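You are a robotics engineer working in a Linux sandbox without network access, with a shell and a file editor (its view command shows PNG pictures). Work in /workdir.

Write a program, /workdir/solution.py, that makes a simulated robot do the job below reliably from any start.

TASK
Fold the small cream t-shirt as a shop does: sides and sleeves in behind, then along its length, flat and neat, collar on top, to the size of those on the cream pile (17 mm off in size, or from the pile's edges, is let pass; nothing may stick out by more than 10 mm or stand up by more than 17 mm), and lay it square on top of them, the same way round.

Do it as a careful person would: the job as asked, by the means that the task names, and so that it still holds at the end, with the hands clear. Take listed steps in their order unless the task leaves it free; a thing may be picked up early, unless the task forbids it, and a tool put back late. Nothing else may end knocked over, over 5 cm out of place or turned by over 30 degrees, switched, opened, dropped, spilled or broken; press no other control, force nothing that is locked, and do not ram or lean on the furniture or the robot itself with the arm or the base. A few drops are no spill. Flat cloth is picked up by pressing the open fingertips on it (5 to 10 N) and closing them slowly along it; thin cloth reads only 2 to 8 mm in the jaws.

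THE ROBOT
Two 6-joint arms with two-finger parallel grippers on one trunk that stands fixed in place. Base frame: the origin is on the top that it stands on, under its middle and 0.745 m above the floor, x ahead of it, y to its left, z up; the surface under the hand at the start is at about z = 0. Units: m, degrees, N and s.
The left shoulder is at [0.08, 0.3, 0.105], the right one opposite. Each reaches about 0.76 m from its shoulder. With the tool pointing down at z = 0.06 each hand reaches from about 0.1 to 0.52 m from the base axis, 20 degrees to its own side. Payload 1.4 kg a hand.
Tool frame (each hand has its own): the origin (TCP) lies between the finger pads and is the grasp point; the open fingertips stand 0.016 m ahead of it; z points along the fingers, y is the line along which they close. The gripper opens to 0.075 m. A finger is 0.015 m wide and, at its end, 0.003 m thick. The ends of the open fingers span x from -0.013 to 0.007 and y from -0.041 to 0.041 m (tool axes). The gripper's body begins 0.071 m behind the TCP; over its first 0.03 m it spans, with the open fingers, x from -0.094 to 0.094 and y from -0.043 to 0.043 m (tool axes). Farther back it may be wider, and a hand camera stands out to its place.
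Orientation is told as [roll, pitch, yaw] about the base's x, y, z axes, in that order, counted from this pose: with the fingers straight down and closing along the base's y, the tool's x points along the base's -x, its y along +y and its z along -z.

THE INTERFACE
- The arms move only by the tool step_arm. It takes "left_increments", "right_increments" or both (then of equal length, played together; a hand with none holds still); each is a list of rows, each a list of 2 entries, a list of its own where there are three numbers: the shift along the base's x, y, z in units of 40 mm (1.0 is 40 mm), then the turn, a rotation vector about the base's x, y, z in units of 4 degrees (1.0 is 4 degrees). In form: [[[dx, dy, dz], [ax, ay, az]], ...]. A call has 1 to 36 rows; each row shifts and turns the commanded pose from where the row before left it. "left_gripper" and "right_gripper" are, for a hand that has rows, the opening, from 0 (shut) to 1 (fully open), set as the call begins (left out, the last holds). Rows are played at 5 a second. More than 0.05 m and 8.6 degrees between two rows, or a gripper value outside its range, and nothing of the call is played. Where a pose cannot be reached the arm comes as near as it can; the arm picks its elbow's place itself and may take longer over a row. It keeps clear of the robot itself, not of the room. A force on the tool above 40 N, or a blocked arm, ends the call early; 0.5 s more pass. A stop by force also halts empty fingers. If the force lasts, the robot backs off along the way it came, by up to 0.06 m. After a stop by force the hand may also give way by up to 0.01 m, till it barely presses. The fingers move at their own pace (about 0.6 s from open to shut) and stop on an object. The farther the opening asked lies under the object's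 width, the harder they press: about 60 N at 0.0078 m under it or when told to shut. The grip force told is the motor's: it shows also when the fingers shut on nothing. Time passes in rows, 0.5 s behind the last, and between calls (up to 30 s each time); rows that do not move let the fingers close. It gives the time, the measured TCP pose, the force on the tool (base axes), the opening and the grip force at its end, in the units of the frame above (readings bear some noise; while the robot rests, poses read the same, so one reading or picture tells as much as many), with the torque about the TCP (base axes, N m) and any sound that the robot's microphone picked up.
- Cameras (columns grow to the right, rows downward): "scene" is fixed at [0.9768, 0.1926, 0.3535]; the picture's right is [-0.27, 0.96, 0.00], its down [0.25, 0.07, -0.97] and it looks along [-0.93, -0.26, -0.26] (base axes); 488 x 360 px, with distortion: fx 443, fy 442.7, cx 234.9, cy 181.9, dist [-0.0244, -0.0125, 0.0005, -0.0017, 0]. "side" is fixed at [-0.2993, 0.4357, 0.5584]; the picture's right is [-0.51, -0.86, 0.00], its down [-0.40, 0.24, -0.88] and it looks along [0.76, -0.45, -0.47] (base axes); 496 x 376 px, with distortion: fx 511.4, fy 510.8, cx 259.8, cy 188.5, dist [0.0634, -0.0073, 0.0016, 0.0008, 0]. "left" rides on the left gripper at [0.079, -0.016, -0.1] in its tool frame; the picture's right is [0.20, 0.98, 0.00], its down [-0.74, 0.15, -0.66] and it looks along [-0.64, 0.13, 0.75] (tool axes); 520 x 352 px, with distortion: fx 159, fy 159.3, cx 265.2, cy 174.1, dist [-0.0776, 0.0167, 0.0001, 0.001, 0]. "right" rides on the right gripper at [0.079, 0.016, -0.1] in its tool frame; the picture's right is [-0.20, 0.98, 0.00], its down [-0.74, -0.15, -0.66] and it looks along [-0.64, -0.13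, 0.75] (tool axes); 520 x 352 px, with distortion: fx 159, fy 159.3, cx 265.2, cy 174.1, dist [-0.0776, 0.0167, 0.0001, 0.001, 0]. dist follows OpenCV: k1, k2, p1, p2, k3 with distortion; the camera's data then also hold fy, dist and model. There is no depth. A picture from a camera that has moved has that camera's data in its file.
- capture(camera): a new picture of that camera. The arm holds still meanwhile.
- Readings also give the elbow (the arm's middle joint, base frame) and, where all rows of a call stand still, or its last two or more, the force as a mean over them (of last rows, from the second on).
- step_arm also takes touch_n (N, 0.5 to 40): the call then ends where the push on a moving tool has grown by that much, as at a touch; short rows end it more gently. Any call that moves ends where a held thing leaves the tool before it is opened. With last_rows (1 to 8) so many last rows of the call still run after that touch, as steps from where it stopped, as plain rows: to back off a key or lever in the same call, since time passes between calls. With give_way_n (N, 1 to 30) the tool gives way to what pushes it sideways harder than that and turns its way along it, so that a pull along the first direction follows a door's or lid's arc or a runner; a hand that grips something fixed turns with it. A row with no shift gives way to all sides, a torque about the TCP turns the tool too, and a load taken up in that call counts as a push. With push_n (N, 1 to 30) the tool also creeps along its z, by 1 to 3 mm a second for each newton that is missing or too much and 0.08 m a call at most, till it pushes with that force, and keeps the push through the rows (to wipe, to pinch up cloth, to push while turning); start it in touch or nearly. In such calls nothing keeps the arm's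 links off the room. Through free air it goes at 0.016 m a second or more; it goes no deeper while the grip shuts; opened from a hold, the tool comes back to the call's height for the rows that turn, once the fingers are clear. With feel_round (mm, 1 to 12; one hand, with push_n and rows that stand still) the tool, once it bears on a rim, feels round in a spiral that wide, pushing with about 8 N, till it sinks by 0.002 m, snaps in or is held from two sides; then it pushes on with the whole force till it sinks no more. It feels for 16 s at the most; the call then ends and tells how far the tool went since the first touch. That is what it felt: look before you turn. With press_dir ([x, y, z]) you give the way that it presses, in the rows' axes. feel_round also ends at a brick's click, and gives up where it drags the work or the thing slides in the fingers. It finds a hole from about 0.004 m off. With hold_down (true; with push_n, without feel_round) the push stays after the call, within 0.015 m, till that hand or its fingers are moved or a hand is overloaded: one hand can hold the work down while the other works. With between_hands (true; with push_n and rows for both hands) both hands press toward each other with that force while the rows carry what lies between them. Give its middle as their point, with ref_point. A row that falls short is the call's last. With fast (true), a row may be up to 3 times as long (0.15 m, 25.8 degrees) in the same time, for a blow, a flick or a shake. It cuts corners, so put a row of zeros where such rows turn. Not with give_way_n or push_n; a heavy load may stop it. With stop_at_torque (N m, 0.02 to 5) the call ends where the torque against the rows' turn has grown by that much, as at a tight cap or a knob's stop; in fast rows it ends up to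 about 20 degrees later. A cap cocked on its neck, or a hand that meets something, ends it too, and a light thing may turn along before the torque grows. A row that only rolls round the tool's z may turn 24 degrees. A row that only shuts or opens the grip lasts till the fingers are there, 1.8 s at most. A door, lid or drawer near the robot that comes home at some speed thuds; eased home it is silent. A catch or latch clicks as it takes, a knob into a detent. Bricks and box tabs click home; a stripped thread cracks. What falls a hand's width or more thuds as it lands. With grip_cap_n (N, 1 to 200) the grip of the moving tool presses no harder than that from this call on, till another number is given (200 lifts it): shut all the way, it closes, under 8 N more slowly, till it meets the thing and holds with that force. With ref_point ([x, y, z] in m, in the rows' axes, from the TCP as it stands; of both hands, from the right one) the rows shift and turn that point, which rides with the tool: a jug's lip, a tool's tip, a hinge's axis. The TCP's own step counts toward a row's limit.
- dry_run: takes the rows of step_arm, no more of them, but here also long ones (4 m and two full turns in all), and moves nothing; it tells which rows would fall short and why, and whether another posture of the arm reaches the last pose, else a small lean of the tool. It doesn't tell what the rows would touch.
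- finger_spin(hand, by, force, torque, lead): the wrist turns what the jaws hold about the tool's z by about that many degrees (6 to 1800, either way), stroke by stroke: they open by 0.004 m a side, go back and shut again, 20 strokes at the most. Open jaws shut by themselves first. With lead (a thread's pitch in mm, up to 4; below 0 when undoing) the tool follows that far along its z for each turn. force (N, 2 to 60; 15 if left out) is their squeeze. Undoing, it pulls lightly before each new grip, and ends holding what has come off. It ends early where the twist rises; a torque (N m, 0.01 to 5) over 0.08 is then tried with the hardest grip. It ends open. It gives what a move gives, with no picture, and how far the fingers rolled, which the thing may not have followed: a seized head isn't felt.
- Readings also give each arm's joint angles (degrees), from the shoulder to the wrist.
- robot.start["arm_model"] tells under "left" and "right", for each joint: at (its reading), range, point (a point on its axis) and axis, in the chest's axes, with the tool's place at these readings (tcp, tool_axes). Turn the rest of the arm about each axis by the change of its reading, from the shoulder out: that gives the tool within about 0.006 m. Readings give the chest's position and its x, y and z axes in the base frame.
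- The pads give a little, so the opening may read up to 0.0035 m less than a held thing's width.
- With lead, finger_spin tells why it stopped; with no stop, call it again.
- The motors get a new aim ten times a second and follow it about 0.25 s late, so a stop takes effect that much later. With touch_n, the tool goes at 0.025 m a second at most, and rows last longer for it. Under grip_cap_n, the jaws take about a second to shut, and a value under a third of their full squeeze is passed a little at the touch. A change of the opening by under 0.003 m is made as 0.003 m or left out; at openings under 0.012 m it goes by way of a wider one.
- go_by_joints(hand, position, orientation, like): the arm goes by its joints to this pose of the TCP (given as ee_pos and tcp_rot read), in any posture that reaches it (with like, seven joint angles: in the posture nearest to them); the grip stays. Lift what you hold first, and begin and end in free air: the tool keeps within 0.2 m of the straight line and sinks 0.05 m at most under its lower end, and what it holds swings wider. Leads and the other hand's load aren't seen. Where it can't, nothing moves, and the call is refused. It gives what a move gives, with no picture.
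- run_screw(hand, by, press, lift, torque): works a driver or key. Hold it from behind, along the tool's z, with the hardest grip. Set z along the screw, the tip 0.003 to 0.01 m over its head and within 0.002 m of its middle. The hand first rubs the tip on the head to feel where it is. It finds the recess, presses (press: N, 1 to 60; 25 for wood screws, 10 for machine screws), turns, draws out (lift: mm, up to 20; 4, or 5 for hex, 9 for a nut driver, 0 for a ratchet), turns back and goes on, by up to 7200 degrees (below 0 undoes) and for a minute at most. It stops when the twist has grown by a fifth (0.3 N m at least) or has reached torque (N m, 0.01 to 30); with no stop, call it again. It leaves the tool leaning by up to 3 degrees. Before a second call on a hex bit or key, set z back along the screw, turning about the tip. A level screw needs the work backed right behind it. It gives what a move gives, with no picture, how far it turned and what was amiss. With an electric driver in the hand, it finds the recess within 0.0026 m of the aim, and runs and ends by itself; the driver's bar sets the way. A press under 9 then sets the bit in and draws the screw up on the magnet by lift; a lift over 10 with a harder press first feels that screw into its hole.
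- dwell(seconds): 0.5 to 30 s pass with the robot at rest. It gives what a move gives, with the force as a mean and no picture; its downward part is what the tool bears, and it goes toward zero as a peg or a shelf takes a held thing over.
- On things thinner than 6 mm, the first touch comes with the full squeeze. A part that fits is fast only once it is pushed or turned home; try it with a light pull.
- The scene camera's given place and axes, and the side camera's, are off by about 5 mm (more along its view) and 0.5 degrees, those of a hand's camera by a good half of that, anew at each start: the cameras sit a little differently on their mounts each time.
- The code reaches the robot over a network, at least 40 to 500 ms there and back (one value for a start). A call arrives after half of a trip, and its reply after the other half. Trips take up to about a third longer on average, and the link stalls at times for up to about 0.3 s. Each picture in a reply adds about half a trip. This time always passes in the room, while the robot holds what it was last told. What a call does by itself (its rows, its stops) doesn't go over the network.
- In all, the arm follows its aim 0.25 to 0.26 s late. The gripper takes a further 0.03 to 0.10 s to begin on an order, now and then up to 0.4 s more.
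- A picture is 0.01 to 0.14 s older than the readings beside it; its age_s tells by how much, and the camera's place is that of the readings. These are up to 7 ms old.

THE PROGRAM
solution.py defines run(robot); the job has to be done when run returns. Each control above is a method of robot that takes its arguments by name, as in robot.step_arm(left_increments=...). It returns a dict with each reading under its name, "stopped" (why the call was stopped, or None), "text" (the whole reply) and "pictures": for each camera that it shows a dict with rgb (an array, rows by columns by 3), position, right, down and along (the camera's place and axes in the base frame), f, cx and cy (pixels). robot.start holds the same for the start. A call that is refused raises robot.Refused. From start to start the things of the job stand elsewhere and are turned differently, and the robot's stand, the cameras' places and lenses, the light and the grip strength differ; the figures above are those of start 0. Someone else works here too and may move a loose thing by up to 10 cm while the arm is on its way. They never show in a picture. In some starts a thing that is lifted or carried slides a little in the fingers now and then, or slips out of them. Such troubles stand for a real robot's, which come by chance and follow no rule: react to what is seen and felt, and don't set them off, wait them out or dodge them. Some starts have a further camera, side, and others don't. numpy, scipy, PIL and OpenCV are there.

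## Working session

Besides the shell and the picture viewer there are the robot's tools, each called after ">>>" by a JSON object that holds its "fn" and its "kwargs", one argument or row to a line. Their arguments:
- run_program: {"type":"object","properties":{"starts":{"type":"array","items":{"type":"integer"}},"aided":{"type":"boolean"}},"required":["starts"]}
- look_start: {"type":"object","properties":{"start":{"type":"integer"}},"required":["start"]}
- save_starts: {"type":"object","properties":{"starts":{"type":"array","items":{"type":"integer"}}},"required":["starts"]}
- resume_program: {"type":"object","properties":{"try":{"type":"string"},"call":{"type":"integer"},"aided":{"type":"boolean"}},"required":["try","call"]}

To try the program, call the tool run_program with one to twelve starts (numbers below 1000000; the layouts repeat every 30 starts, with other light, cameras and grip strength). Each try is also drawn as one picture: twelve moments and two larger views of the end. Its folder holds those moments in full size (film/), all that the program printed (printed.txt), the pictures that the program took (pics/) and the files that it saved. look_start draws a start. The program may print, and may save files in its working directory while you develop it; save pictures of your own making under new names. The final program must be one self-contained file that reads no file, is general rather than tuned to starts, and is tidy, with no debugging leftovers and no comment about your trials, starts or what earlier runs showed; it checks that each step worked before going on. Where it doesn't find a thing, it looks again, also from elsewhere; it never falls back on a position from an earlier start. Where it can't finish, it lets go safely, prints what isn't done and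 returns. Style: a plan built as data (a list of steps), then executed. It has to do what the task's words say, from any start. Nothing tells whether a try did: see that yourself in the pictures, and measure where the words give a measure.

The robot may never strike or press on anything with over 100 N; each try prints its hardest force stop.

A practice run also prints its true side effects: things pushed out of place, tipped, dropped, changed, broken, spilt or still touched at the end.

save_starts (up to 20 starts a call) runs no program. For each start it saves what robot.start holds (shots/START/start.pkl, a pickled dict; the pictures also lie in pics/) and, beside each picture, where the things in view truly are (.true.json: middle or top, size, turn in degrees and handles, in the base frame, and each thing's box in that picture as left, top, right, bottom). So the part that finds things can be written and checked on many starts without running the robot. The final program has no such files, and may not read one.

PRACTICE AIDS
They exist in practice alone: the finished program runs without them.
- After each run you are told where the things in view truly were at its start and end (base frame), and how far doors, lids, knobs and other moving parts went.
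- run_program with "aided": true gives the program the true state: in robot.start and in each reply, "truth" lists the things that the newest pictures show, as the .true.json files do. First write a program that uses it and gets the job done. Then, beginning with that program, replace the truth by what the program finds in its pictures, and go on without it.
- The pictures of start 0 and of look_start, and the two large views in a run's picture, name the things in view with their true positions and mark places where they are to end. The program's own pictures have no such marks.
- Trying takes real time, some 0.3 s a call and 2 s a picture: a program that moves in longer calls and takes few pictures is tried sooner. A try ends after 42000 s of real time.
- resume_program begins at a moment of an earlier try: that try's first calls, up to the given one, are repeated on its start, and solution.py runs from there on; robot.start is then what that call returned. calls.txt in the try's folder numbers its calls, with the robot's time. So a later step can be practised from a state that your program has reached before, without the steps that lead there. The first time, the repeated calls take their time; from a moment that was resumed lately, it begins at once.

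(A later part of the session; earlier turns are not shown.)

```bash
cd /workdir && sed -n 272,590p src/p3.py
```

```text
    @staticmethod
    def lower_tips(opening):
        return [FINGERTIP + sign * (opening / 2 + 0.003) * TOOL_Y for sign in (1, -1)]

    def way_out(self, fingers):
        return unit(part(fingers, self.pile.along) - fingers)

    def spots(self):
        packet, spots = self.packet, {}
        signs, slants = np.sign(packet.along[0]) * np.array([1, -1]), np.array([self.slants[side][1] for side in SIDES])
        alongs = self.LINE + self.SKEW * (slants - slants.mean())
        for side, sign, along, point in zip(SIDES, signs, alongs, self.lower_tips(self.OPENING)):
            place = packet.lay([sign * packet.half_width(along), along], 0.0)
            spots[side] = Spot(place, packet.along, sign * packet.across, point)
        return spots

    def beside(self, distance, height):
        """The lower fingertips so far outside the edges."""
        return {side: grip_goal(spot.place + distance * spot.outward + height * UP, *spot[1:], self.SCOOP_LEAN,
                                slack=0.001, slant=self.slants[side], level=0.03, square=0.07, upright=0.07)
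                for side, spot in self.spots().items()}

    def whole_way(self):
        held = {side: Spot(spot.place - self.BITE * spot.outward, *spot[1:3]) for side, spot in self.spots().items()}
        return [self.beside(-self.BITE, 0.0)] + self.waypoints(held)

    def waypoints(self, spots):
        """Up, over to a place beside the pile from which one hand sees it, and down on to it."""
        def waypoint(middle, swing, stage):
            flat = turn(swing * UP)
            tilted = flat @ turn(np.radians(stage.tilt) * packet.across)
            middle = middle + stage.along * pile.along + stage.height * UP
            return {side: grip_goal(middle + flat @ (place - self.EASE * outward - pivot) * [1, 1, 0], tilted @ ridge,
                                    flat @ outward, point, stage.lean, stage.slack, self.slants[side], tilted @ UP,
                                    square=0.1, upright=0.1)
                    for side, (place, ridge, outward, point) in spots.items()}

        packet, pile = self.packet, self.pile
        pivot, target = packet.lay([0, 0], 0.0), pile.lay([-pile.outer_side * self.DRAG, 0], pile.top)
        swing = swing_between(packet.along, pile.along) + pile.outer_side * self.DRAG_TURN
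        sweep = self.COLLAR_FIRST if pile.along[0] > 0 else self.FOLD_FIRST
        lookout = target - [0.04, 0.095 * np.sign(pile.values[1]), 0.0]
        return [*(waypoint(pivot, 0.0, stage) for stage in self.LIFT),
                waypoint(lookout, swing, Stage(0.0, 0.13, np.array([0.02, 0.02, 0.006]))),
                *(waypoint(target, swing, stage) for stage in sweep)]


# --------------------------------------------------------------------- hands

class Hands:
    """What the two hands can do: go, look, take hold of the cloth, carry it and let it go."""

    PRESSES, GLIDE = (7.0, 10.0), 3.0
    # Under these gaps the fingers hold nothing, and too little to lift.
    EMPTY, SCANT = 0.001, 0.0014
    BERTHS = (0.0, 0.01, 0.02)

    def __init__(self, robot):
        self.rig = Rig(robot)
        self.world = World(self.rig.arms)
        self.planner = Planner(self.rig.arms)
        self.way_back = []

    def poses(self):
        """Where the TCPs truly are, and the tools' axes."""
        return [arm.chain(q)[:2] for arm, q in zip(self.planner.true_arms, self.rig.q)]

    def tips(self, points=(FINGERTIP, FINGERTIP)):
        return np.array([tcp + tool @ point for (tcp, tool), point in zip(self.poses(), points)])

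    def travel(self, posture, **options):
        """Through free air to a posture, with a wider berth each time that the way is cut short."""
        for berth in self.BERTHS:
            self.planner.wariness = berth + 0.008
            way = self.planner.transit(self.rig.q, posture, berth / self.BERTHS[-1])
            self.planner.wariness = 0.0
            if self.rig.follow(way, speed=0.22, settle=1, **options):
                return
        if self.rig.miss(posture) > 0.03:
            raise Setback("the arms found no free way")

    def fit(self, views, things):
        """Fit the views to the things. Returns for each thing whether one of the views matched it."""
        shares = np.array([self.world.observe(view, things) for view in views])
        self.planner.true_arms = [self.world.true_arm(side) for side in SIDES]
        return (np.nan_to_num(shares) >= World.MATCH).any(0)

    def look(self, thing):
        return self.fit([self.rig.view(side) for side in SIDES], [thing])[0]

    def look_from(self, goals):
        self.planner.wariness = 0.01
        self.travel(self.planner.best([goals], near=self.rig.q)[0][0], opening=FULL_GAP)
        return [self.rig.view(side) for side in SIDES]

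    def press(self, force, shifts, count, turns=(0.0, 0.0), **options):
        """Bear down with that force while each hand in shifts slides by its shift and turns, in count rows."""
        rows = {side: [[shift / count * np.ones(3), rotvec / count * np.ones(3)]] * count
                for (side, shift), rotvec in zip(shifts.items(), turns)}
        self.rig.play(rows, push_n=force, press_dir=[0, 0, -1], **options)

    def touch(self, height):
        """Tell the estimate that the lower fingertip of each hand is at that height."""
        for side, q, gap in zip(SIDES, self.rig.q, self.rig.gaps):
            corners = np.vstack([TIP_CORNERS + sign * (gap / 2 + 0.003) * TOOL_Y for sign in (1, -1)])
            self.world.touch(side, q, corners, height, 0.001)
        self.planner.true_arms = [self.world.true_arm(side) for side in SIDES]

    def hover(self, fold, postures):
        """Bring the open fingers just over the fold's spots, looking on the way down. Returns the postures."""
        def go(*heights):
            for height in heights:
                postures[:] = self.planner.solve(fold.whole_way(height), postures, twist=fold.TWIST)[0]
                yield postures[0].copy()

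        self.travel(*go(0.05), opening=fold.OPENING)
        if not self.look(fold.shirt):
            raise Setback("the shirt is not where it was")
        for heights in ((0.025,), (0.008,), (0.025, 0.008), (0.025, 0.008), (0.025, 0.008)):
            self.rig.follow(list(go(*heights)), speed=0.06, settle=1)
            self.look(fold.shirt)
            spots = fold.spots()
            misses = [abs((tip - spots[side].place) @ spots[side].outward) for side, tip in zip(SIDES, self.tips())]
            if heights[-1] < 0.01 and max(misses) < 0.002:
                break
        return postures

    def slide(self, distance, outward):
        """Slide the pressing fingers inward. That tips the hands, so the outer fingers are then set down again."""
        self.press(self.PRESSES[0], dict.fromkeys(SIDES, -distance * outward), 3)
        tilts = [max(0.0, 1.25 * tool[2, 1] * (tool[:, 1] @ outward) + np.radians(1)) for _, tool in self.poses()]
        self.press(self.PRESSES[0], dict.fromkeys(SIDES, 0.0), 3, np.outer(tilts, np.cross(UP, outward)))

    def pinch(self, fold, postures):
        """Pinch up the cloth. Returns the spots that were pressed, those now held, and the postures to go on."""
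        postures, still = self.hover(fold, postures), dict.fromkeys(SIDES, 0.0)
        self.press(self.PRESSES[0], still, 8)
        if isinstance(fold, SideFold):
            self.touch(0.002)
        self.look(fold.shirt)
        pressed, before = fold.spots(), self.tips()
        for side, (tcp, tool) in zip(SIDES, self.poses()):
            corner = TIP_CORNERS[np.argmin(TIP_CORNERS @ tool[2])]
            place = np.r_[(tcp + tool @ corner)[:2], pressed[side].place[2]]
            pressed[side] = pressed[side]._replace(place=place, point=corner)
        if fold.slide:
            self.slide(fold.slide, pressed["left"].outward)
        self.press(self.PRESSES[0], still, 6, opening=0.0)
        thin = {side: 0.0 for side, gap in zip(SIDES, self.rig.gaps) if gap < fold.THINNEST}
        if thin:
            self.press(self.PRESSES[0], thin, 5, opening=fold.OPENING)
            self.press(self.PRESSES[1], thin, 5)
            self.press(self.PRESSES[1], thin, 6, opening=0.0)
            self.rig.rise(0.007, list(thin))
        self.rig.rise(0.022)
        held = {side: pressed[side]._replace(place=pressed[side].place + shift * [1, 1, 0])
                for side, shift in zip(SIDES, self.tips() - before)}
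        self.way_back = []
        self.check_hold(fold, held, self.SCANT)
        return pressed, held, postures[1:]

    def scoop(self, fold, postures):
        """Slide a finger under each edge and close. Returns the spots now held, and the postures to go on."""
        def beside(distance, height):
            return self.planner.solve([fold.beside(distance, height)], postures[:1])[0]

        self.travel(beside(0.03, 0.06)[0], opening=fold.OPENING)
        if not self.look(fold.packet):
            raise Setback("the folded shirt is not where it was")
        for height in (0.025, 0.006):
            self.rig.follow(beside(0.018, height), speed=0.06, settle=1)
        self.press(self.GLIDE, dict.fromkeys(SIDES, 0.0), 8)
        if self.tips(fold.lower_tips(fold.OPENING))[:, 2].max() > 0.013:
            self.rig.rise(0.08)
            raise Setback("a hand found no room beside the shirt", steps_back=1)
        self.touch(0.0)
        edges, ridges, outward, lower = (np.array(field) for field in zip(*fold.spots().values()))
        aim = self.tips(lower)
        for _ in range(3):
            rest = fold.BITE + ((self.tips(lower) - edges) * outward).sum(1, keepdims=True)
            if rest.max() < 0.004:
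                break
            aim = aim - rest * outward
            self.press(self.GLIDE, dict(zip(SIDES, -rest * outward)), int(rest.max() / 0.006) + 1)
        # The table's friction has strained the arms. That is let out first, and then the grip closes in stages,
        # so that the lower fingers stay where they are. Last, the strain from the taut cloth is let out too.
        self.press(self.GLIDE, dict(zip(SIDES, part(self.tips(lower) - aim, outward))), 3)
        aim = self.tips()
        for opening in fold.CLOSING:
            misses = edges - fold.BITE * outward - self.tips(fold.lower_tips(opening))
            shifts = part(misses, outward) + 0.6 * part(misses, UP)
            self.rig.shift(shifts, opening=opening)
            aim = aim + shifts
        self.rig.shift(part(self.tips() - aim, outward))
        held = {side: Spot(*fields) for side, *fields in zip(SIDES, self.tips(), ridges, outward)}
        fold.slants = {side: held[side].ridge @ tool[:, 1:] for side, (_, tool) in zip(SIDES, self.poses())}
        self.rig.rise(0.02)
        self.way_back = []
        self.check_hold(fold, held)
        return held, postures[1:]

    def check_hold(self, fold, spots, least=EMPTY):
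        if self.rig.gaps.min() < least or "left the tool" in self.rig.reply["text"]:
            self.put_back(fold, spots)
            raise Setback("the cloth did not stay in the fingers")

    def put_back(self, fold, spots):
        """Take the cloth back the way that it came, and let it go."""
        if self.way_back:
            self.rig.follow(self.way_back[::-1], speed=0.1, settle=1)
        self.let_go(fold, spots)

    def carry(self, fold, spots, postures, legs):
        """Go these legs of what is left of the fold's way, the cloth taut between the hands.

        postures are a guess for each waypoint that is left. Returns those that are left afterwards.
        """
        waypoints = fold.waypoints(spots)
        for count, speed, tolerance in legs:
            for berth in self.BERTHS:
                self.planner.wariness = berth
                guess = np.concatenate([[self.rig.q], postures])
                way = self.planner.solve([{}] + waypoints[-len(postures):], guess, fixed=[0], twist=fold.TWIST)[0]
                self.planner.wariness = 0.0
                arrived = self.rig.follow(way[1:count + 1], speed=speed, settle=1)
                halfway = (way[:count] + way[1:count + 1]) / 2
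                passed = count if arrived else np.abs(halfway - self.rig.q).sum((1, 2)).argmin()
                self.way_back += list(way[:passed])
                self.check_hold(fold, spots)
                if arrived and self.rig.miss(way[count]) > tolerance:
                    self.rig.follow([way[count]], speed=speed, settle=1)
                postures, count = way[passed + 1:], count - passed
                if arrived:
                    break
            postures = postures[count:]
        return postures

    def glide(self, ways):
        """Take the fingertips through the places in ways, turning as little as can be. A hand with no way stays."""
        waypoints = [{} for _ in next(iter(ways.values()))]
        for side, tip, (_, tool) in zip(SIDES, self.tips(), self.poses()):
            aims = [(TOOL_Z, axis, tool[:, 2] @ axis, 0.15) for axis in np.eye(3)] + [(TOOL_Y, tool[:, 0], 0.0, 0.1)]
            for waypoint, place in zip(waypoints, ways.get(side, itertools.repeat(tip))):
                waypoint[side] = Goal(FINGERTIP, place, 0.003, aims)
        self.rig.follow(self.planner.solve(waypoints, np.array([self.rig.q] * len(waypoints)))[0], speed=0.08)

    def let_go(self, fold, spots):
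        """Open a little at these spots and draw the fingers off the cloth, outward and up."""
        self.rig.hold(3, list(spots), opening=fold.RELEASE)
        self.glide({side: [tip + back * fold.way_out(tool[:, 2]) + out * spots[side].outward + rise * UP
                           for back, out, rise in fold.RETREAT]
                    for side, tip, (_, tool) in zip(SIDES, self.tips(), self.poses()) if side in spots})

    def let_go_in_turn(self, fold, spots):
        """The first hand lets go and then holds the cloth down, so that the second does not draw it along."""
        first, second = spots
        place = self.tips()[SIDES.index(first)]
        self.let_go(fold, {first: spots[first]})
        self.glide({first: [place + 0.06 * UP, place + 0.02 * UP]})
        self.press(self.GLIDE, {first: 0.0}, 9)
        self.let_go(fold, {second: spots[second]})
        self.rig.rise(0.02, [first])
        self.glide({first: [place + 0.06 * UP]})

    def bear_on(self, side, spots, opening, strokes=()):
        """Press one hand's parted fingertips down on each spot, and make the strokes there.

        The other hand stands aside. Returns how far the fingertips slid at the last spot.
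        """
        def way(spot, *heights):
            goals = [grip_goal(spot.place + height * UP, *spot[1:], level=0.03) for height in heights]
            self.planner.wariness = 0.01
            return [{side: goal, SIDES[1 - k]: aside} for goal in goals]

        def go(waypoints):
            path = self.planner.solve(waypoints, np.array([self.rig.q] * len(waypoints)))[0]
            return self.rig.follow(path, speed=0.12)

        k, slid = SIDES.index(side), np.zeros(3)
        aside = look_goal(np.array([0.35, -0.2 * self.rig.arms[k].sign, 0.0]), 0.33, TOOL_X)
        self.travel(self.planner.best(way(spots[0], 0.09), near=self.rig.q)[0][0], opening=opening)
        for spot in spots:
            if go(way(spot, 0.06, 0.018)):
                self.press(self.PRESSES[0], {side: 0.0}, 5)
                before = self.tips()[k]
                for force, shift, gap in strokes:
                    self.press(force, {side: shift}, int(np.linalg.norm(shift) / 0.006) + 2, opening=gap)
                self.rig.rise(0.02, [side])
                slid = (self.tips()[k] - before) * [1, 1, 0]
            go(way(spot._replace(place=spot.place + slid), 0.06))
            if self.rig.gaps[k] > opening + 0.005:
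                self.rig.hold(1, [side], opening=opening)
        return slid

    def give_up(self):
        """Set down whatever is held, open, and draw up clear."""
        holding = self.rig.gaps < 0.015
        if holding.any():
            drop = max(self.tips()[holding, 2].min() - 0.02, 0.001)
            self.rig.play({side: [[-drop / 8 * UP, np.zeros(3)]] * 8 for side in SIDES}, touch_n=5.0)
        self.rig.hold(4, opening=0.04)
        self.rig.rise(np.clip(0.15 - self.tips()[:, 2].min(), 0.003, 0.13))


# ----------------------------------------------------------------------- job

class Job:
    """The steps of the job."""

    # Where the cameras look from at each try: ahead, height, and two pairs of places to the side.
    VANTAGES = ((0.34, 0.33, ((0.3, -0.08), (0.08, -0.3))),
                (0.42, 0.3, ((0.34, -0.02), (0.02, -0.34))),
                (0.27, 0.36, ((0.24, -0.14), (0.14, -0.24))))
    # The line to which the first fold is drawn, so that both hands reach the second.
    EDGE, SLOPE = 0.05, -0.15
    # Where the air is pressed out, from the pile's middle: the corners of the fold last.
    PATS = ((-0.046, -0.012), (0.046, -0.012), (0.046, 0.024), (-0.046, 0.024), (-0.046, 0.058), (0.046, 0.058),
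            (0.043, 0.09), (-0.043, 0.09))
    # Where the ridge that carrying leaves is spread out.
```

```bash
cd /workdir && cat src/dev.py; cat fin.py; cat exp.sh; cat lg.sh; nproc; ls runs | tail -30
```

```text
# ================= development only
import os, pickle, time, traceback
np.set_printoptions(precision=1, suppress=True, linewidth=220)
START = int(os.getcwd().split('start')[-1].split('_')[0]) if 'start' in os.getcwd() else -1
_f = open('log.txt', 'w'); _t0 = time.time(); _J = []; _n = [0]; _views = []; _calls = []; _truth = []
SNAP_STEPS = (10,)
def log(*a): print(*a, file=_f, flush=True)
def _wrap(cls, name, before=None, after=None):
    orig = getattr(cls, name)
    def f(self, *a, **k):
        if before: before(self, *a, **k)
        r = orig(self, *a, **k)
        if after: after(self, r, *a, **k)
        return r
    setattr(cls, name, f); return f
def _snap(tag, cams=('scene', 'side')):
    rig = _J[0].hands.rig
    for c in cams:
        try: r = rig.robot.capture(camera=c)
        except Exception: continue
        _n[0] += 1; cv2.imwrite('s%03d_%s_%s.jpg' % (_n[0], tag, c), r['pictures'][c]['rgb'][:, :, ::-1], [1, 93])
        if 'truth' in r: _truth.append((_n[0], tag, r['truth']))
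def _before(rig, rows, **k): _calls.append(dict(q0=rig.q.copy(), pose0=list(rig.poses), trail=rig.trailing.copy(), rows=rows, k=k))
def _play(rig, ok, rows, **k):
    r = rig.reply; j = _J[0].hands; _calls[-1].update(q1=rig.q.copy(), pose1=list(rig.poses), ok=ok, text=r['text'])
    why = '' if ok else 'CUT %s ' % r['stopped'] + ' / '.join(l for l in r['text'].split('\n') if 'reach' in l or 'stop' in l or 'sound' in l)
    log('t%.0f w%.0f n%d' % (r['t'], time.time() - _t0, len(next(iter(rows.values())))), *('%s=%s' % (a[:4], b) for a, b in k.items() if a != 'press_dir'), 'tips', *(j.tips() * 1e3), 'gap', rig.gaps * 1e3, 'Fz', *[r[s + '_contact_force'][2] for s in SIDES], why)
_wrap(Rig, 'play', before=_before, after=_play)
def _follow(rig, ok, path, **k):
    j = _J[0].hands; want = np.array([(lambda c: c[0] + c[1] @ FINGERTIP)(a.chain(q)) for a, q in zip(j.planner.true_arms, path[-1])])
    log('      miss', *((j.tips() - want) * 1e3), 'dq', np.degrees(np.abs(rig.q - path[-1]).max(1)))
    _calls[-1]['path'] = np.array(path)
    if rig.gaps.max() < 0.015 and _step_now[0] in SNAP_STEPS and len(path) + _step_now[0] > 8: _snap('held')
_wrap(Rig, 'follow', after=_follow)
_wrap(Hands, 'let_go', after=lambda j, r, fold, spots: len(spots) == 1 and _snap('gone'))
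def _overlay(W, v, things, z=2):
    im = v.lens['rgb']; im = np.clip(im * (235 / np.percentile(im, 97)), 0, 255).astype(np.uint8)[:, :, ::-1]; im = cv2.resize(im, None, fx=z, fy=z, interpolation=cv2.INTER_CUBIC)
    for t in things:
        seen = W.edges(v, t, np.arange(-2, 2.1))[3]
        for p, s in zip(v.project(t.outline(None, v.place)), seen): cv2.circle(im, tuple(np.round((p + .5) * z - .5).astype(int).tolist()), 2, (0, 200, 0) if s else (0, 0, 255), -1)
        for p in t.marks(v)[1]: cv2.circle(im, tuple(np.round((p + .5) * z - .5).astype(int).tolist()), 3, (255, 255, 0), 1)
    return im
def _obs(W, shares, v, things, **k):
    _n[0] += 1; cv2.imwrite('s%03d_fit_%s.jpg' % (_n[0], v.side), _overlay(W, v, things), [1, 85])
    rot, sh = W.correction(v.side, v.q); tip = rot @ (v.tcp + v.tool @ FINGERTIP) + sh; s = W.shirt.values
    log('   fit%d' % _n[0], v.side[0], np.array(shares) * 100, 'tip own', _J[0].work.own(tip) * 1e3, 'z%.1f' % (tip[2] * 1e3), 'marks', len(_J[0].work.marks(v)[0]), 'shirt', _J[0].work.values[:3] * [1e3, 1e3, 57.3], _J[0].work.values[3:] * 1e3 if W.shirt.folded else '', 'pile', W.pile.values * [1e3, 1e3, 57.3, 1e3])
    _views.append(dict(n=_n[0], pic=v.lens, side=v.side, q=v.q, tcp=v.tcp, tool=v.tool, gap=v.gap, place=v.place, axes=v.axes, read_place=v.read_place, obstacles=v.obstacles, shirt=s.copy(), folded=list(W.shirt.folded), pile=W.pile.values.copy(), packet=W.packet.values.copy(), at=_step_now[0], shares=shares))
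_wrap(World, 'observe', after=_obs)
_wrap(Job, '__init__', after=lambda j, r, robot: _J.append(j))
def _top(j, r, goals):
    for v in r:
        j.world.settle(v); _views.append(dict(n=-_n[0], step=_step_now[0], pic=v.lens, side=v.side, q=v.q, tcp=v.tcp, tool=v.tool, gap=v.gap, place=v.place, axes=v.axes, read_place=v.read_place, obstacles=v.obstacles, shirt=j.world.shirt.values.copy(), folded=list(j.world.shirt.folded), pile=j.world.pile.values.copy()))
_wrap(Hands, 'look_from', after=_top); _step_now = [0]; _count = [0]
class _Robot:
    def __init__(s, robot, start): s.robot, s.start, s.Refused = robot, start, robot.Refused
    def __getattr__(s, name):
        def f(**k): _count[0] += 1; return getattr(s.robot, name)(**k)
        return f
def _save(j, i):
    W, g = j.world, j.hands.rig
    pickle.dump(dict(start=dict(g.robot.start), mean=W.mean, cov=W.cov, last_q=W.last_q, folded=j.shirt.folded, extent=j.shirt.extent, apart=j.planner.apart, print_image=j.shirt.print_image, trailing=g.trailing, lens=g.lens_shifts, reply={k: v for k, v in g.reply.items() if k != 'pictures'}, room=j.room, count=_count[0], packed=j.work is j.packet), open('job%d.pkl' % i, 'wb'))
def _load(j, S):
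    W, g = j.world, j.hands.rig
    W.adopt(S['mean']); W.cov, W.last_q, j.shirt.folded, j.shirt.print_image, g.trailing, g.lens_shifts = (S[k] for k in ('cov', 'last_q', 'folded', 'print_image', 'trailing', 'lens'))
    j.planner.apart = S.get('apart', 0); j.room = S.get('room', .475 if abs(j.pile.values[1]) < .32 else .515); j.shirt.retrace(S['extent']); g.read(S['reply']); j.planner.true_arms = [W.true_arm(s) for s in SIDES]; j.keep_clear_of_pile(); j.work = j.packet if S['packed'] else j.shirt; j.work.found = j.pile.found = True; _count[0] = S['count']
def _step(i, name, fn):
    def f(job, **k):
        if i < _first[0]: return
        if i in (3, 5, 7, 9, 10, 11) and not os.path.exists('job%d.pkl' % i): _save(job, i)
        _step_now[0] = i; log('==', i, name, 'call', _count[0])
        try: return fn(job, **k)
        except Failed as e: log('TROUBLE', repr(e)); print('trouble', i, e); raise
        finally:
            if i == len(PLAN) - 1: _snap('end')
            elif i in (2, 4, 6, 8, 9): _snap('fold')
    return f
PLAN[:] = [Step(n, _step(i, n, f), a) for i, (n, f, a) in enumerate(PLAN)]
_wrap(Hands, 'scoop', after=lambda h, r, *a: _snap('grip', ('left', 'right')))
_wrap(Rig, 'follow', after=lambda g, ok, path, **k: _step_now[0] == 11 and len(path) == 1 and _snap('pat', ('scene',)))
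_run = run; _first = [0]; RESUME = None
def run(robot):
    global START
    start = robot.start
    if RESUME:
        S = pickle.load(open('/workdir/runs/%s/job%d.pkl' % RESUME[:2], 'rb')); start = S['start']; _first[0] = RESUME[-1]; START = 'R'
        _wrap(Job, '__init__', after=lambda j, r, robot: _load(j, S))
    for k, v in VARY.get(START, {}).items(): setattr(globals()[k.split('.')[0]], k.split('.')[1], v)
    log('start', START, RESUME, VARY.get(START))
    for t in start.get('truth', []):
        if 'shirt' in t['name']: log('   truth', {k: v for k, v in t.items() if k in ('centre', 'yaw', 'neck', 'own_corners')})
    try: _run(_Robot(robot, start))
    except Exception: log(traceback.format_exc()); print(traceback.format_exc()[-400:])
    pickle.dump(dict(cams={c: {k: np.array(v) for k, v in p.items() if k != 'rgb'} for c, p in start['pictures'].items()}, views=_views, calls=_calls, truth=_truth, start={k: v for k, v in start.items() if k != 'pictures'}), open('views.pkl', 'wb'))
# fin.py runs -> truth at the end in the pile's frame
import pickle,sys,numpy as np
for d in sys.argv[1:]:
    D=pickle.load(open(d+'/views.pkl','rb')); out=d[5:].replace('_start','s'); P=None
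    for n,tag,t in D['truth']:
        p=[x for x in t if x['name'].startswith('folded') and x['centre'][2]>.02]
        if p: P=p[0]
    if P is None: continue
    a=np.radians(P['yaw']+270); al=np.array([np.cos(a),np.sin(a),0]); M=np.array([np.cross([0,0,1],al),al,[0,0,1]]); g=lambda p:np.round((np.array(p)-np.array(P['centre'])*[1,1,0])@M.T*1e3).astype(int); s=lambda P:' '.join(','.join(map(str,p)) for p in P)
    for want in ('gone','end'):
        X=[x for n,tag,t in D['truth'] if tag==want for x in t if 'neck' in x]
        if not X: continue
        x=X[-1]; c=g(x['corners'])[:,:2]; c=c[np.lexsort((c[:,0]>0,c[:,1]>0))]
        out+=' | N%s top%.0f'%(s([g(x['neck'])[:2]]),x['top_z']*1e3)
        if want=='end': out+=' mid %s corn %s'%(s([g(x['centre'])[:2]]),s(c))
    V=[v for v in D['views'] if v.get('at')==12]
    if V: v=V[-1]['packet']; out+=' fit w%.0f/%.0f l%.0f'%(182+2e3*v[5],172+2e3*v[6],226+1e3*v[7])
    print(out)
#!/bin/bash
# exp.sh expfile 'python lines'
cd /workdir/src; { cat p1.py p2.py p3.py dev.py vary.py $1; echo "$2"; } > ../solution.py; python -c "import ast;ast.parse(open('/workdir/solution.py').read())"
#!/bin/bash
# lg.sh run from to : compact log of the moves from the press on
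sed -n "/^== $2/,/^== $3/p" runs/${1/s/_start}/log.txt | sed -n '/push/,$p' | sed -E 's/ w[0-9]+ / /; s/pile \[.*//; s/ marks.*shirt/ S/; s/ dq.*//; s/([0-9][0-9])\.[0-9]?/\1/g; s/  +/ /g; s/\[ /[/g; s/ \]/]/g' | awk '/^ miss/{printf "%s",$0;next}{printf "\n%s",$0}' | cut -c1-${4:-210}
2
058_start119
059_start119
060_start119
061_start150
061_start152
061_start156
061_start157
061_start161
061_start162
061_start164
061_start165
061_start170
061_start172
061_start178
061_start179
062_start179
063_start157
064_start157
065_start180
065_start181
065_start182
065_start190
065_start191
065_start192
065_start195
065_start197
065_start199
065_start200
065_start208
065_start209
```

```bash
cd /workdir && cp -r src src_065 && cat src/p1.py
```

```text
"""Fold the cream t-shirt as a shop does and lay it on the cream pile.

Both hands pinch the cloth on a fold line, lift it until it hangs, and sweep it
down so that the hanging part goes underneath: first each side with its sleeve,
then the hem. The middle is then drawn on over the hem, which rolls the fold up
to half the length. Last, a finger slides under each side of the folded shirt to
carry it to the pile. The hand cameras are matched against the outlines of shirt
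and pile, which tells both where these are and where the fingertips truly are.
"""
import copy
import itertools
from collections import namedtuple

import cv2
import numpy as np
from scipy.linalg import block_diag
from scipy.ndimage import map_coordinates
from scipy.spatial.transform import Rotation

SIDES = ("left", "right")
UP = np.array([0.0, 0.0, 1.0])
TOOL_X, TOOL_Y, TOOL_Z = np.eye(3)
TOOL_DOWN = np.diag([-1.0, 1.0, -1.0])
FINGERTIP = np.array([-0.003, 0.0, 0.016])
TIP_CORNERS = np.array([(-0.006, 0.0, 0.016), (0.007, 0.0, 0.016)])
LENS = np.array([0.079, 0.0, -0.1])
FULL_GAP = 0.075


class Failed(Exception):
    """A step did not work and cannot be put right."""


class Setback(Failed):
    """A step did not work, but may after a new look round, from so many steps back."""

    def __init__(self, reason, steps_back=0):
        super().__init__(reason)
        self.steps_back = steps_back


def unit(vector):
    return vector / np.linalg.norm(vector, axis=-1, keepdims=True)


def part(vector, direction):
    """The part of the vector that runs along that direction."""
    return (vector * direction).sum(-1, keepdims=True) * direction


def turn(rotvec):
    return Rotation.from_rotvec(rotvec).as_matrix()


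def turn_between(first, second):
    return Rotation.from_matrix(second @ np.swapaxes(first, -1, -2)).as_rotvec()


def swing_between(first, second):
    """The angle from one direction to another, seen from above."""
    return np.arctan2(np.cross(first, second)[2], first[:2] @ second[:2])


def heading(angle):
    return np.array([np.cos(angle), np.sin(angle), 0.0])


# ---------------------------------------------------------------- kinematics

class Arm:
    """One arm's kinematics, and the balls that stand for its bulk."""

    JOINTS = [0, 1, 3, 4, 5, 6]
    # Link, place in the link's axes and radius (mm), from the foot outward.
    BALLS = np.array([
        (0, 29, 0, 0, 55), (1, 3, 10, 0, 58), (1, 2, 67, -2, 45), (1, 0, 125, -2, 41), (1, 0, 199, 2, 48),
        (1, 9, 257, -3, 53), (1, -14, 262, 1, 48), (2, 28, 35, -43, 59), (2, -26, 31, -48, 60), (2, 0, 85, -42, 47),
        (2, 0, 141, -31, 41), (2, 0, 195, -14, 42), (2, 0, 251, 4, 53), (3, 0, 87, -24, 40), (3, 0, 86, 20, 34),
        (4, -42, 3, 0, 37), (4, -32, 27, -4, 27), (5, -85, 45, -62, 13), (5, -85, -45, -62, 13), (5, -45, 0, -80, 25),
        (5, -8, 45, -64, 20), (5, -8, -45, -64, 20), (5, 34, -13, -124, 8), (5, 88, -17, -110, 17),
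        (5, -10, 0, -37, 24), (5, -3, 0, 0, 20)])
    LINKS, OFFSETS, RADII = BALLS[:, 0], BALLS[:, 1:4] / 1000, BALLS[:, 4] / 1000
    UPPER, WRIST = LINKS <= 1, LINKS >= 3

    def __init__(self, start, side):
        model, chest = start["arm_model"][side], np.array(start["chest position"])
        self.sign = 1.0 if side == "left" else -1.0
        self.rest = np.radians(np.array(model["at"])[self.JOINTS])
        self.low, self.high = np.radians(np.array(model["range"])[self.JOINTS]).T
        self.points = np.array(model["point"])[self.JOINTS] + chest
        self.axes = unit(np.array(model["axis"])[self.JOINTS])
        self.tcp = np.array(model["tcp"]) + chest
        self.tool = Rotation.from_matrix(np.array(model["tool_axes"]).T).as_matrix()

    def flawed(self, flaws):
        """A copy with a small turn and shift before each joint and before the tool, and six errors of angle."""
        arm, rot, shift, places, rots = copy.copy(self), np.eye(3), 0.0, [], []
        twists = flaws[:42].reshape(7, 6)
        for pivot, small_turn, small_shift in zip([*self.points, self.tcp], turn(twists[:, :3]), twists[:, 3:]):
            places.append(rot @ (pivot + small_shift) + shift)
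            rot = rot @ small_turn
            shift = places[-1] - rot @ pivot
            rots.append(rot)
        arm.points, arm.tcp, arm.tool = np.array(places[:6]), places[6], rot @ self.tool
        arm.axes = np.einsum("kij,kj->ki", rots[:6], self.axes)
        arm.rest = self.rest - flaws[42:]
        return arm

    def chain(self, q):
        """TCP, tool axes, joint points and joint axes for joint angles of shape (..., 6)."""
        rot, shift = np.broadcast_to(np.eye(3), q.shape[:-1] + (3, 3)), 0.0
        points, axes = [], []
        for k, cross in enumerate(np.cross(np.eye(3), self.axes[:, None])):
            points.append(rot @ self.points[k] + shift)
            axes.append(rot @ self.axes[k])
            angle = (q[..., k] - self.rest[k])[..., None, None]
            rot = rot @ (np.eye(3) + np.sin(angle) * cross + (1 - np.cos(angle)) * (cross @ cross))
            shift = points[k] - rot @ self.points[k]
        return rot @ self.tcp + shift, rot @ self.tool, np.stack(points, -2), np.stack(axes, -2)

    def angles_for(self, tcp, tool, q):
        """Joint angles near q that give this pose."""
        for _ in range(6):
            here, axes_here, points, axes = self.chain(q)
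            jacobian = np.vstack([np.cross(axes, here - points).T, axes.T])
            error = np.r_[tcp - here, turn_between(axes_here, tool)]
            q = q + np.linalg.solve(jacobian.T @ jacobian + 1e-5 * np.eye(6), jacobian.T @ error)
        return q

    def balls(self, chain):
        tcp, tool, points, axes = chain
        pivots = axes[..., :5, :] * np.array([self.sign, 1, 1, 1, self.sign])[:, None]
        across = unit(np.cross(pivots, np.diff(points, axis=-2)))
        frames = np.stack([pivots, np.cross(across, pivots), across], -1)
        frames = np.concatenate([frames, tool[..., None, :, :] * [1, self.sign, 1]], -3)[..., self.LINKS, :, :]
        origins = np.concatenate([points[..., :5, :], tcp[..., None, :]], -2)[..., self.LINKS, :]
        return origins + np.einsum("...ij,...j->...i", frames, self.OFFSETS)


# ------------------------------------------------------------------ postures

# A point of the tool is to be at a place, give or take slack. Each aim is
# (axis of the tool, direction in the room, wanted cosine between them, slack).
Goal = namedtuple("Goal", "point place slack aims")


def grip_goal(place, ridge, outward, point, lean=0.0, slack=0.002, slant=(0.0, 0.0), up=UP,
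              level=0.35, square=0.25, upright=0.6):
    """That point of the fingers at place, closing across ridge, the wrist leaning outward by lean degrees.

    slant is how far the closing line and the fingers point along ridge. square and upright are
    the slacks of these two, and level is that of the lean.
    """
    fingers = -np.cos(np.radians(lean)) * up - np.sin(np.radians(lean)) * outward
    return Goal(point, place, slack,
                [(TOOL_Y, ridge, slant[0], square), (TOOL_Y, fingers, 0.0, level),
                 (TOOL_Z, ridge, slant[1], upright), (TOOL_Z, fingers, 1.0, 0.6)])


def look_goal(target, height, wide, aside=0.0):
    """The camera looking at target from that height and that shift aside, the wide side of its view along wide."""
    clear_view, sight = unit(np.array([-0.24, 0.0, 1.0])), -unit(height * UP + aside)
    return Goal(LENS, target + height * UP + aside, 0.03,
                [(clear_view, np.cross(wide, sight), 0.0, 0.06), (clear_view, wide, 0.0, 0.35),
                 (TOOL_X, wide, 0.0, 0.3), (TOOL_Z, sight, 1.0, 0.5)])


class Planner:
    """Finds joint angles for both arms along a row of waypoints by least squares."""

    MAST = np.array([(-0.08 * z, 0.0, z) for z in (0.025, 0.085, 0.14, 0.2, 0.26, 0.32)])
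    MAST_RADII = np.array([0.06, 0.04, 0.026, 0.025, 0.025, 0.025])
    JOINT_MARGIN = np.radians([8, 8, 30, 4, 15, 6])
    RAISE = np.radians([0, -15, -10, 0, 0])
    ROOM = 0.44

    def __init__(self, arms):
        self.arms = self.true_arms = arms
        self.pile = None
        self.bounds = [-self.ROOM, self.ROOM]
        self.wariness = self.apart = 0.0

    def hindrances(self, q, true_balls, floor):
        """How far the arms come too near their limits, themselves and the room, in units of slack."""
        def gaps(first, second, first_radii, second_radii):
            squares = (first ** 2).sum(-1)[..., None] + (second ** 2).sum(-1)[..., None, :]
            squares = squares - 2 * first @ np.swapaxes(second, -1, -2)
            return (np.sqrt(np.maximum(squares, 1e-9)) - second_radii).min(-1) - first_radii

        radii, upper, wrist = Arm.RADII, Arm.UPPER, Arm.WRIST
        read_balls = [arm.balls(arm.chain(q[..., k, :])) for k, arm in enumerate(self.arms)]
        near = [room + self.apart + self.wariness - gaps(*balls, radii, radii)
                for room, balls in ((0.016, read_balls), (0.008, true_balls))]
        margin = radii[wrist] + 0.008
        margin[-1] = -0.02
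        for k, arm in enumerate(self.arms):
            read, true = read_balls[k], true_balls[k][..., wrist, :]
            for others, sizes in ((read[..., upper, :], radii[upper]), (self.MAST, self.MAST_RADII)):
                near.append(0.01 + self.wariness - gaps(read[..., wrist, :], others, radii[wrist], sizes))
            near.append(np.maximum(margin, radii[wrist] + floor[:, None]) - true[..., 2])
            sideways = true_balls[k][..., 1]
            near.append(np.maximum(sideways - self.bounds[1], self.bounds[0] - sideways) + radii)
            if self.pile is not None:
                berth = np.maximum(margin + self.apart, radii[wrist] + floor[:, None] / 2)
                near.append(berth - self.pile.distance(true))
            angles = q[..., k, :]
            beyond = np.maximum(arm.low - angles, angles - arm.high) + self.JOINT_MARGIN
            near.append(0.15 * beyond + self.wariness / 2)
        return np.maximum(np.concatenate(near, -1), 0) / 0.004

    def terms(self, q, wishes, floor):
        """Residuals of each waypoint, what is to change little between waypoints, and what over the whole way."""
        points, places, slacks, axes, directions, cosines, aim_slacks, span, twist = wishes
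        chains = [arm.chain(q[..., k, :]) for k, arm in enumerate(self.true_arms)]
        tcp, tool = (np.stack([chain[i] for chain in chains], -2 - i) for i in (0, 1))
        there = tcp + np.einsum("...ij,...j->...i", tool, points)
        aims = (np.einsum("...ij,...tj,...ti->...t", tool, axes, directions) - cosines) / aim_slacks
        line = there[..., 0, :] - there[..., 1, :]
        stretch = span * (np.linalg.norm(line, axis=-1) - np.linalg.norm(places[:, 0] - places[:, 1], axis=-1)) / 0.001
        flat = q.shape[:-2] + (-1,)
        between_tips = unit(np.diff(tcp + tool @ FINGERTIP, axis=-2)[..., 0, :])
        line_in_hands = np.einsum("...kij,...i->...kj", tool, between_tips).reshape(flat)
        balls = [arm.balls(chain) for arm, chain in zip(self.arms, chains)]
        residuals = [((there - places) / slacks).reshape(flat), aims.reshape(flat), stretch[..., None],
                     self.hindrances(q, balls, floor)]
        steady = [q.reshape(flat) / 0.5, tool.reshape(flat) / 0.45, tcp.reshape(flat) / 0.3, line_in_hands / twist]
        return np.concatenate(residuals, -1), np.concatenate(steady, -1), line_in_hands / max(twist, 0.5)

    def solve(self, waypoints, q, floor=-1.0, fixed=(), twist=None, rounds=40):
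        """Joint angles (waypoints, 2, 6) near the guess q, and their cost. Waypoints in fixed stay as guessed.

        With twist the hands hold cloth between them: they keep their distance, and each turns against
        the line between them by about that little from one waypoint to the next.
        """
        count = len(waypoints)
        free = Goal(FINGERTIP, UP, 1e3, [(TOOL_Z, UP, 0.0, 1e3)] * 4)
        goals = [[waypoint.get(side, free) for side in SIDES] for waypoint in waypoints]
        wishes = [np.array([[goal[i] * np.ones(3) for goal in pair] for pair in goals]) for i in range(3)]
        wishes += [np.array([[[aim[i] for aim in goal.aims] for goal in pair] for pair in goals]) for i in range(4)]
        wishes += [np.array([bool(twist and waypoint) for waypoint in waypoints]), twist or np.inf]
        floor = np.ones(count) * floor
        loose = np.ones((count, 12), bool)
        loose[list(fixed)] = False
        loose = loose.ravel()
        nudges = np.vstack([np.zeros(12), 1e-4 * np.eye(12)]).reshape(13, 1, 2, 6)

        def linearise(q):
            terms = self.terms(q + nudges, wishes, floor)
            blocks = np.eye(count), np.diff(np.eye(count), axis=0), np.eye(count) - np.eye(count)[0]
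            jacobian = [np.einsum("ab,jbm->ambj", block, (term[1:] - term[0]) / 1e-4).reshape(-1, 12 * count)
                        for block, term in zip(blocks, terms)]
            residual = np.concatenate([(block @ term[0]).ravel() for block, term in zip(blocks, terms)])
            live = residual != 0
            return residual[live], np.vstack(jacobian)[live][:, loose]

        damping = 30.0
        residual, jacobian = linearise(q)
        for _ in range(rounds):
            step = np.zeros(12 * count)
            step[loose] = -np.linalg.solve(jacobian.T @ jacobian + damping * np.eye(loose.sum()), jacobian.T @ residual)
            trial = q + np.clip(step, -0.4, 0.4).reshape(q.shape)
            outcome = linearise(trial)
            gain = residual @ residual - outcome[0] @ outcome[0]
            if gain > 0:
                q, (residual, jacobian), damping = trial, outcome, damping / 3
                if gain < 0.01 and damping < 10:
                    break
            else:
                damping = damping * 5 + 1
        return q, residual @ residual

    def guesses(self, waypoints, side, spins):
        """First guesses for one arm: one for each way round that the hand could take."""
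        arm = self.arms[SIDES.index(side)]
        places = np.array([waypoint[side].place for waypoint in waypoints]) - arm.points[0]
        reach = np.clip(np.hypot(places[:, 0], places[:, 1]), 0.15, 0.7)
        q = np.tile(np.radians([0.0, 0.0, 0.0, 50.0, 90.0, 0.0]), (len(waypoints), 1))
        q[:, 0] = np.arctan2(places[:, 1], places[:, 0]) * arm.axes[0, 2]
        q[:, 1] = np.radians(np.interp(reach, [0.15, 0.4, 0.7], [-25, 15, 55]))
        q[:, 2] = np.radians(np.interp(reach, [0.15, 0.4, 0.7], [130, 90, 45]))
        return [q + np.radians([0, 0, 0, 0, 0, spin]) for spin in spins]

    def best(self, waypoints, twist=None, near=None, spins=(-70, 70)):
        """The cheapest solution over the ways round that the hands could take, favouring a posture if given."""
        starts = itertools.product(*[self.guesses(waypoints, side, spins) for side in SIDES])
        tries = [self.solve(waypoints, np.stack(start, 1), twist=twist, rounds=18) for start in starts]
        costs = [cost + (0 if near is None else 0.5 * np.sum((q[0] - near) ** 2)) for q, cost in tries]
        return self.solve(waypoints, tries[np.argmin(costs)][0], twist=twist)

    def transit(self, first, last, least_share=0.0):
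        """A way through free air between two postures; where it must, by a detour toward the resting posture."""
        ways = []
        for share in (least_share, 0.6, 1.0):
            via = (first + last) / 2
            via[:, :5] += share * (np.array([arm.rest[:5] for arm in self.arms]) + self.RAISE - via[:, :5])
            legs = [np.linspace(one, other, int(np.clip(np.abs(other - one).max() / 0.15, 1, 7)) + 1)
                    for one, other in ((first, via), (via, last))]
            q = np.concatenate([legs[0], legs[1][1:]])
            q = self.solve([{}] * len(q), q, floor=0.06, fixed=(0, -1), rounds=25)[0]
            fine = np.linspace(q[:-1], q[1:], 5, axis=1).reshape(-1, 2, 6)
            balls = [arm.balls(arm.chain(fine[:, k])) for k, arm in enumerate(self.true_arms)]
            near = self.hindrances(fine, balls, np.full(len(fine), -1.0))
            ways.append(((near - np.maximum(near[0], near[-1])).max(), q[1:]))
            if ways[-1][0] < 1.5:
                break
        return min(ways, key=lambda way: way[0])[1]
```

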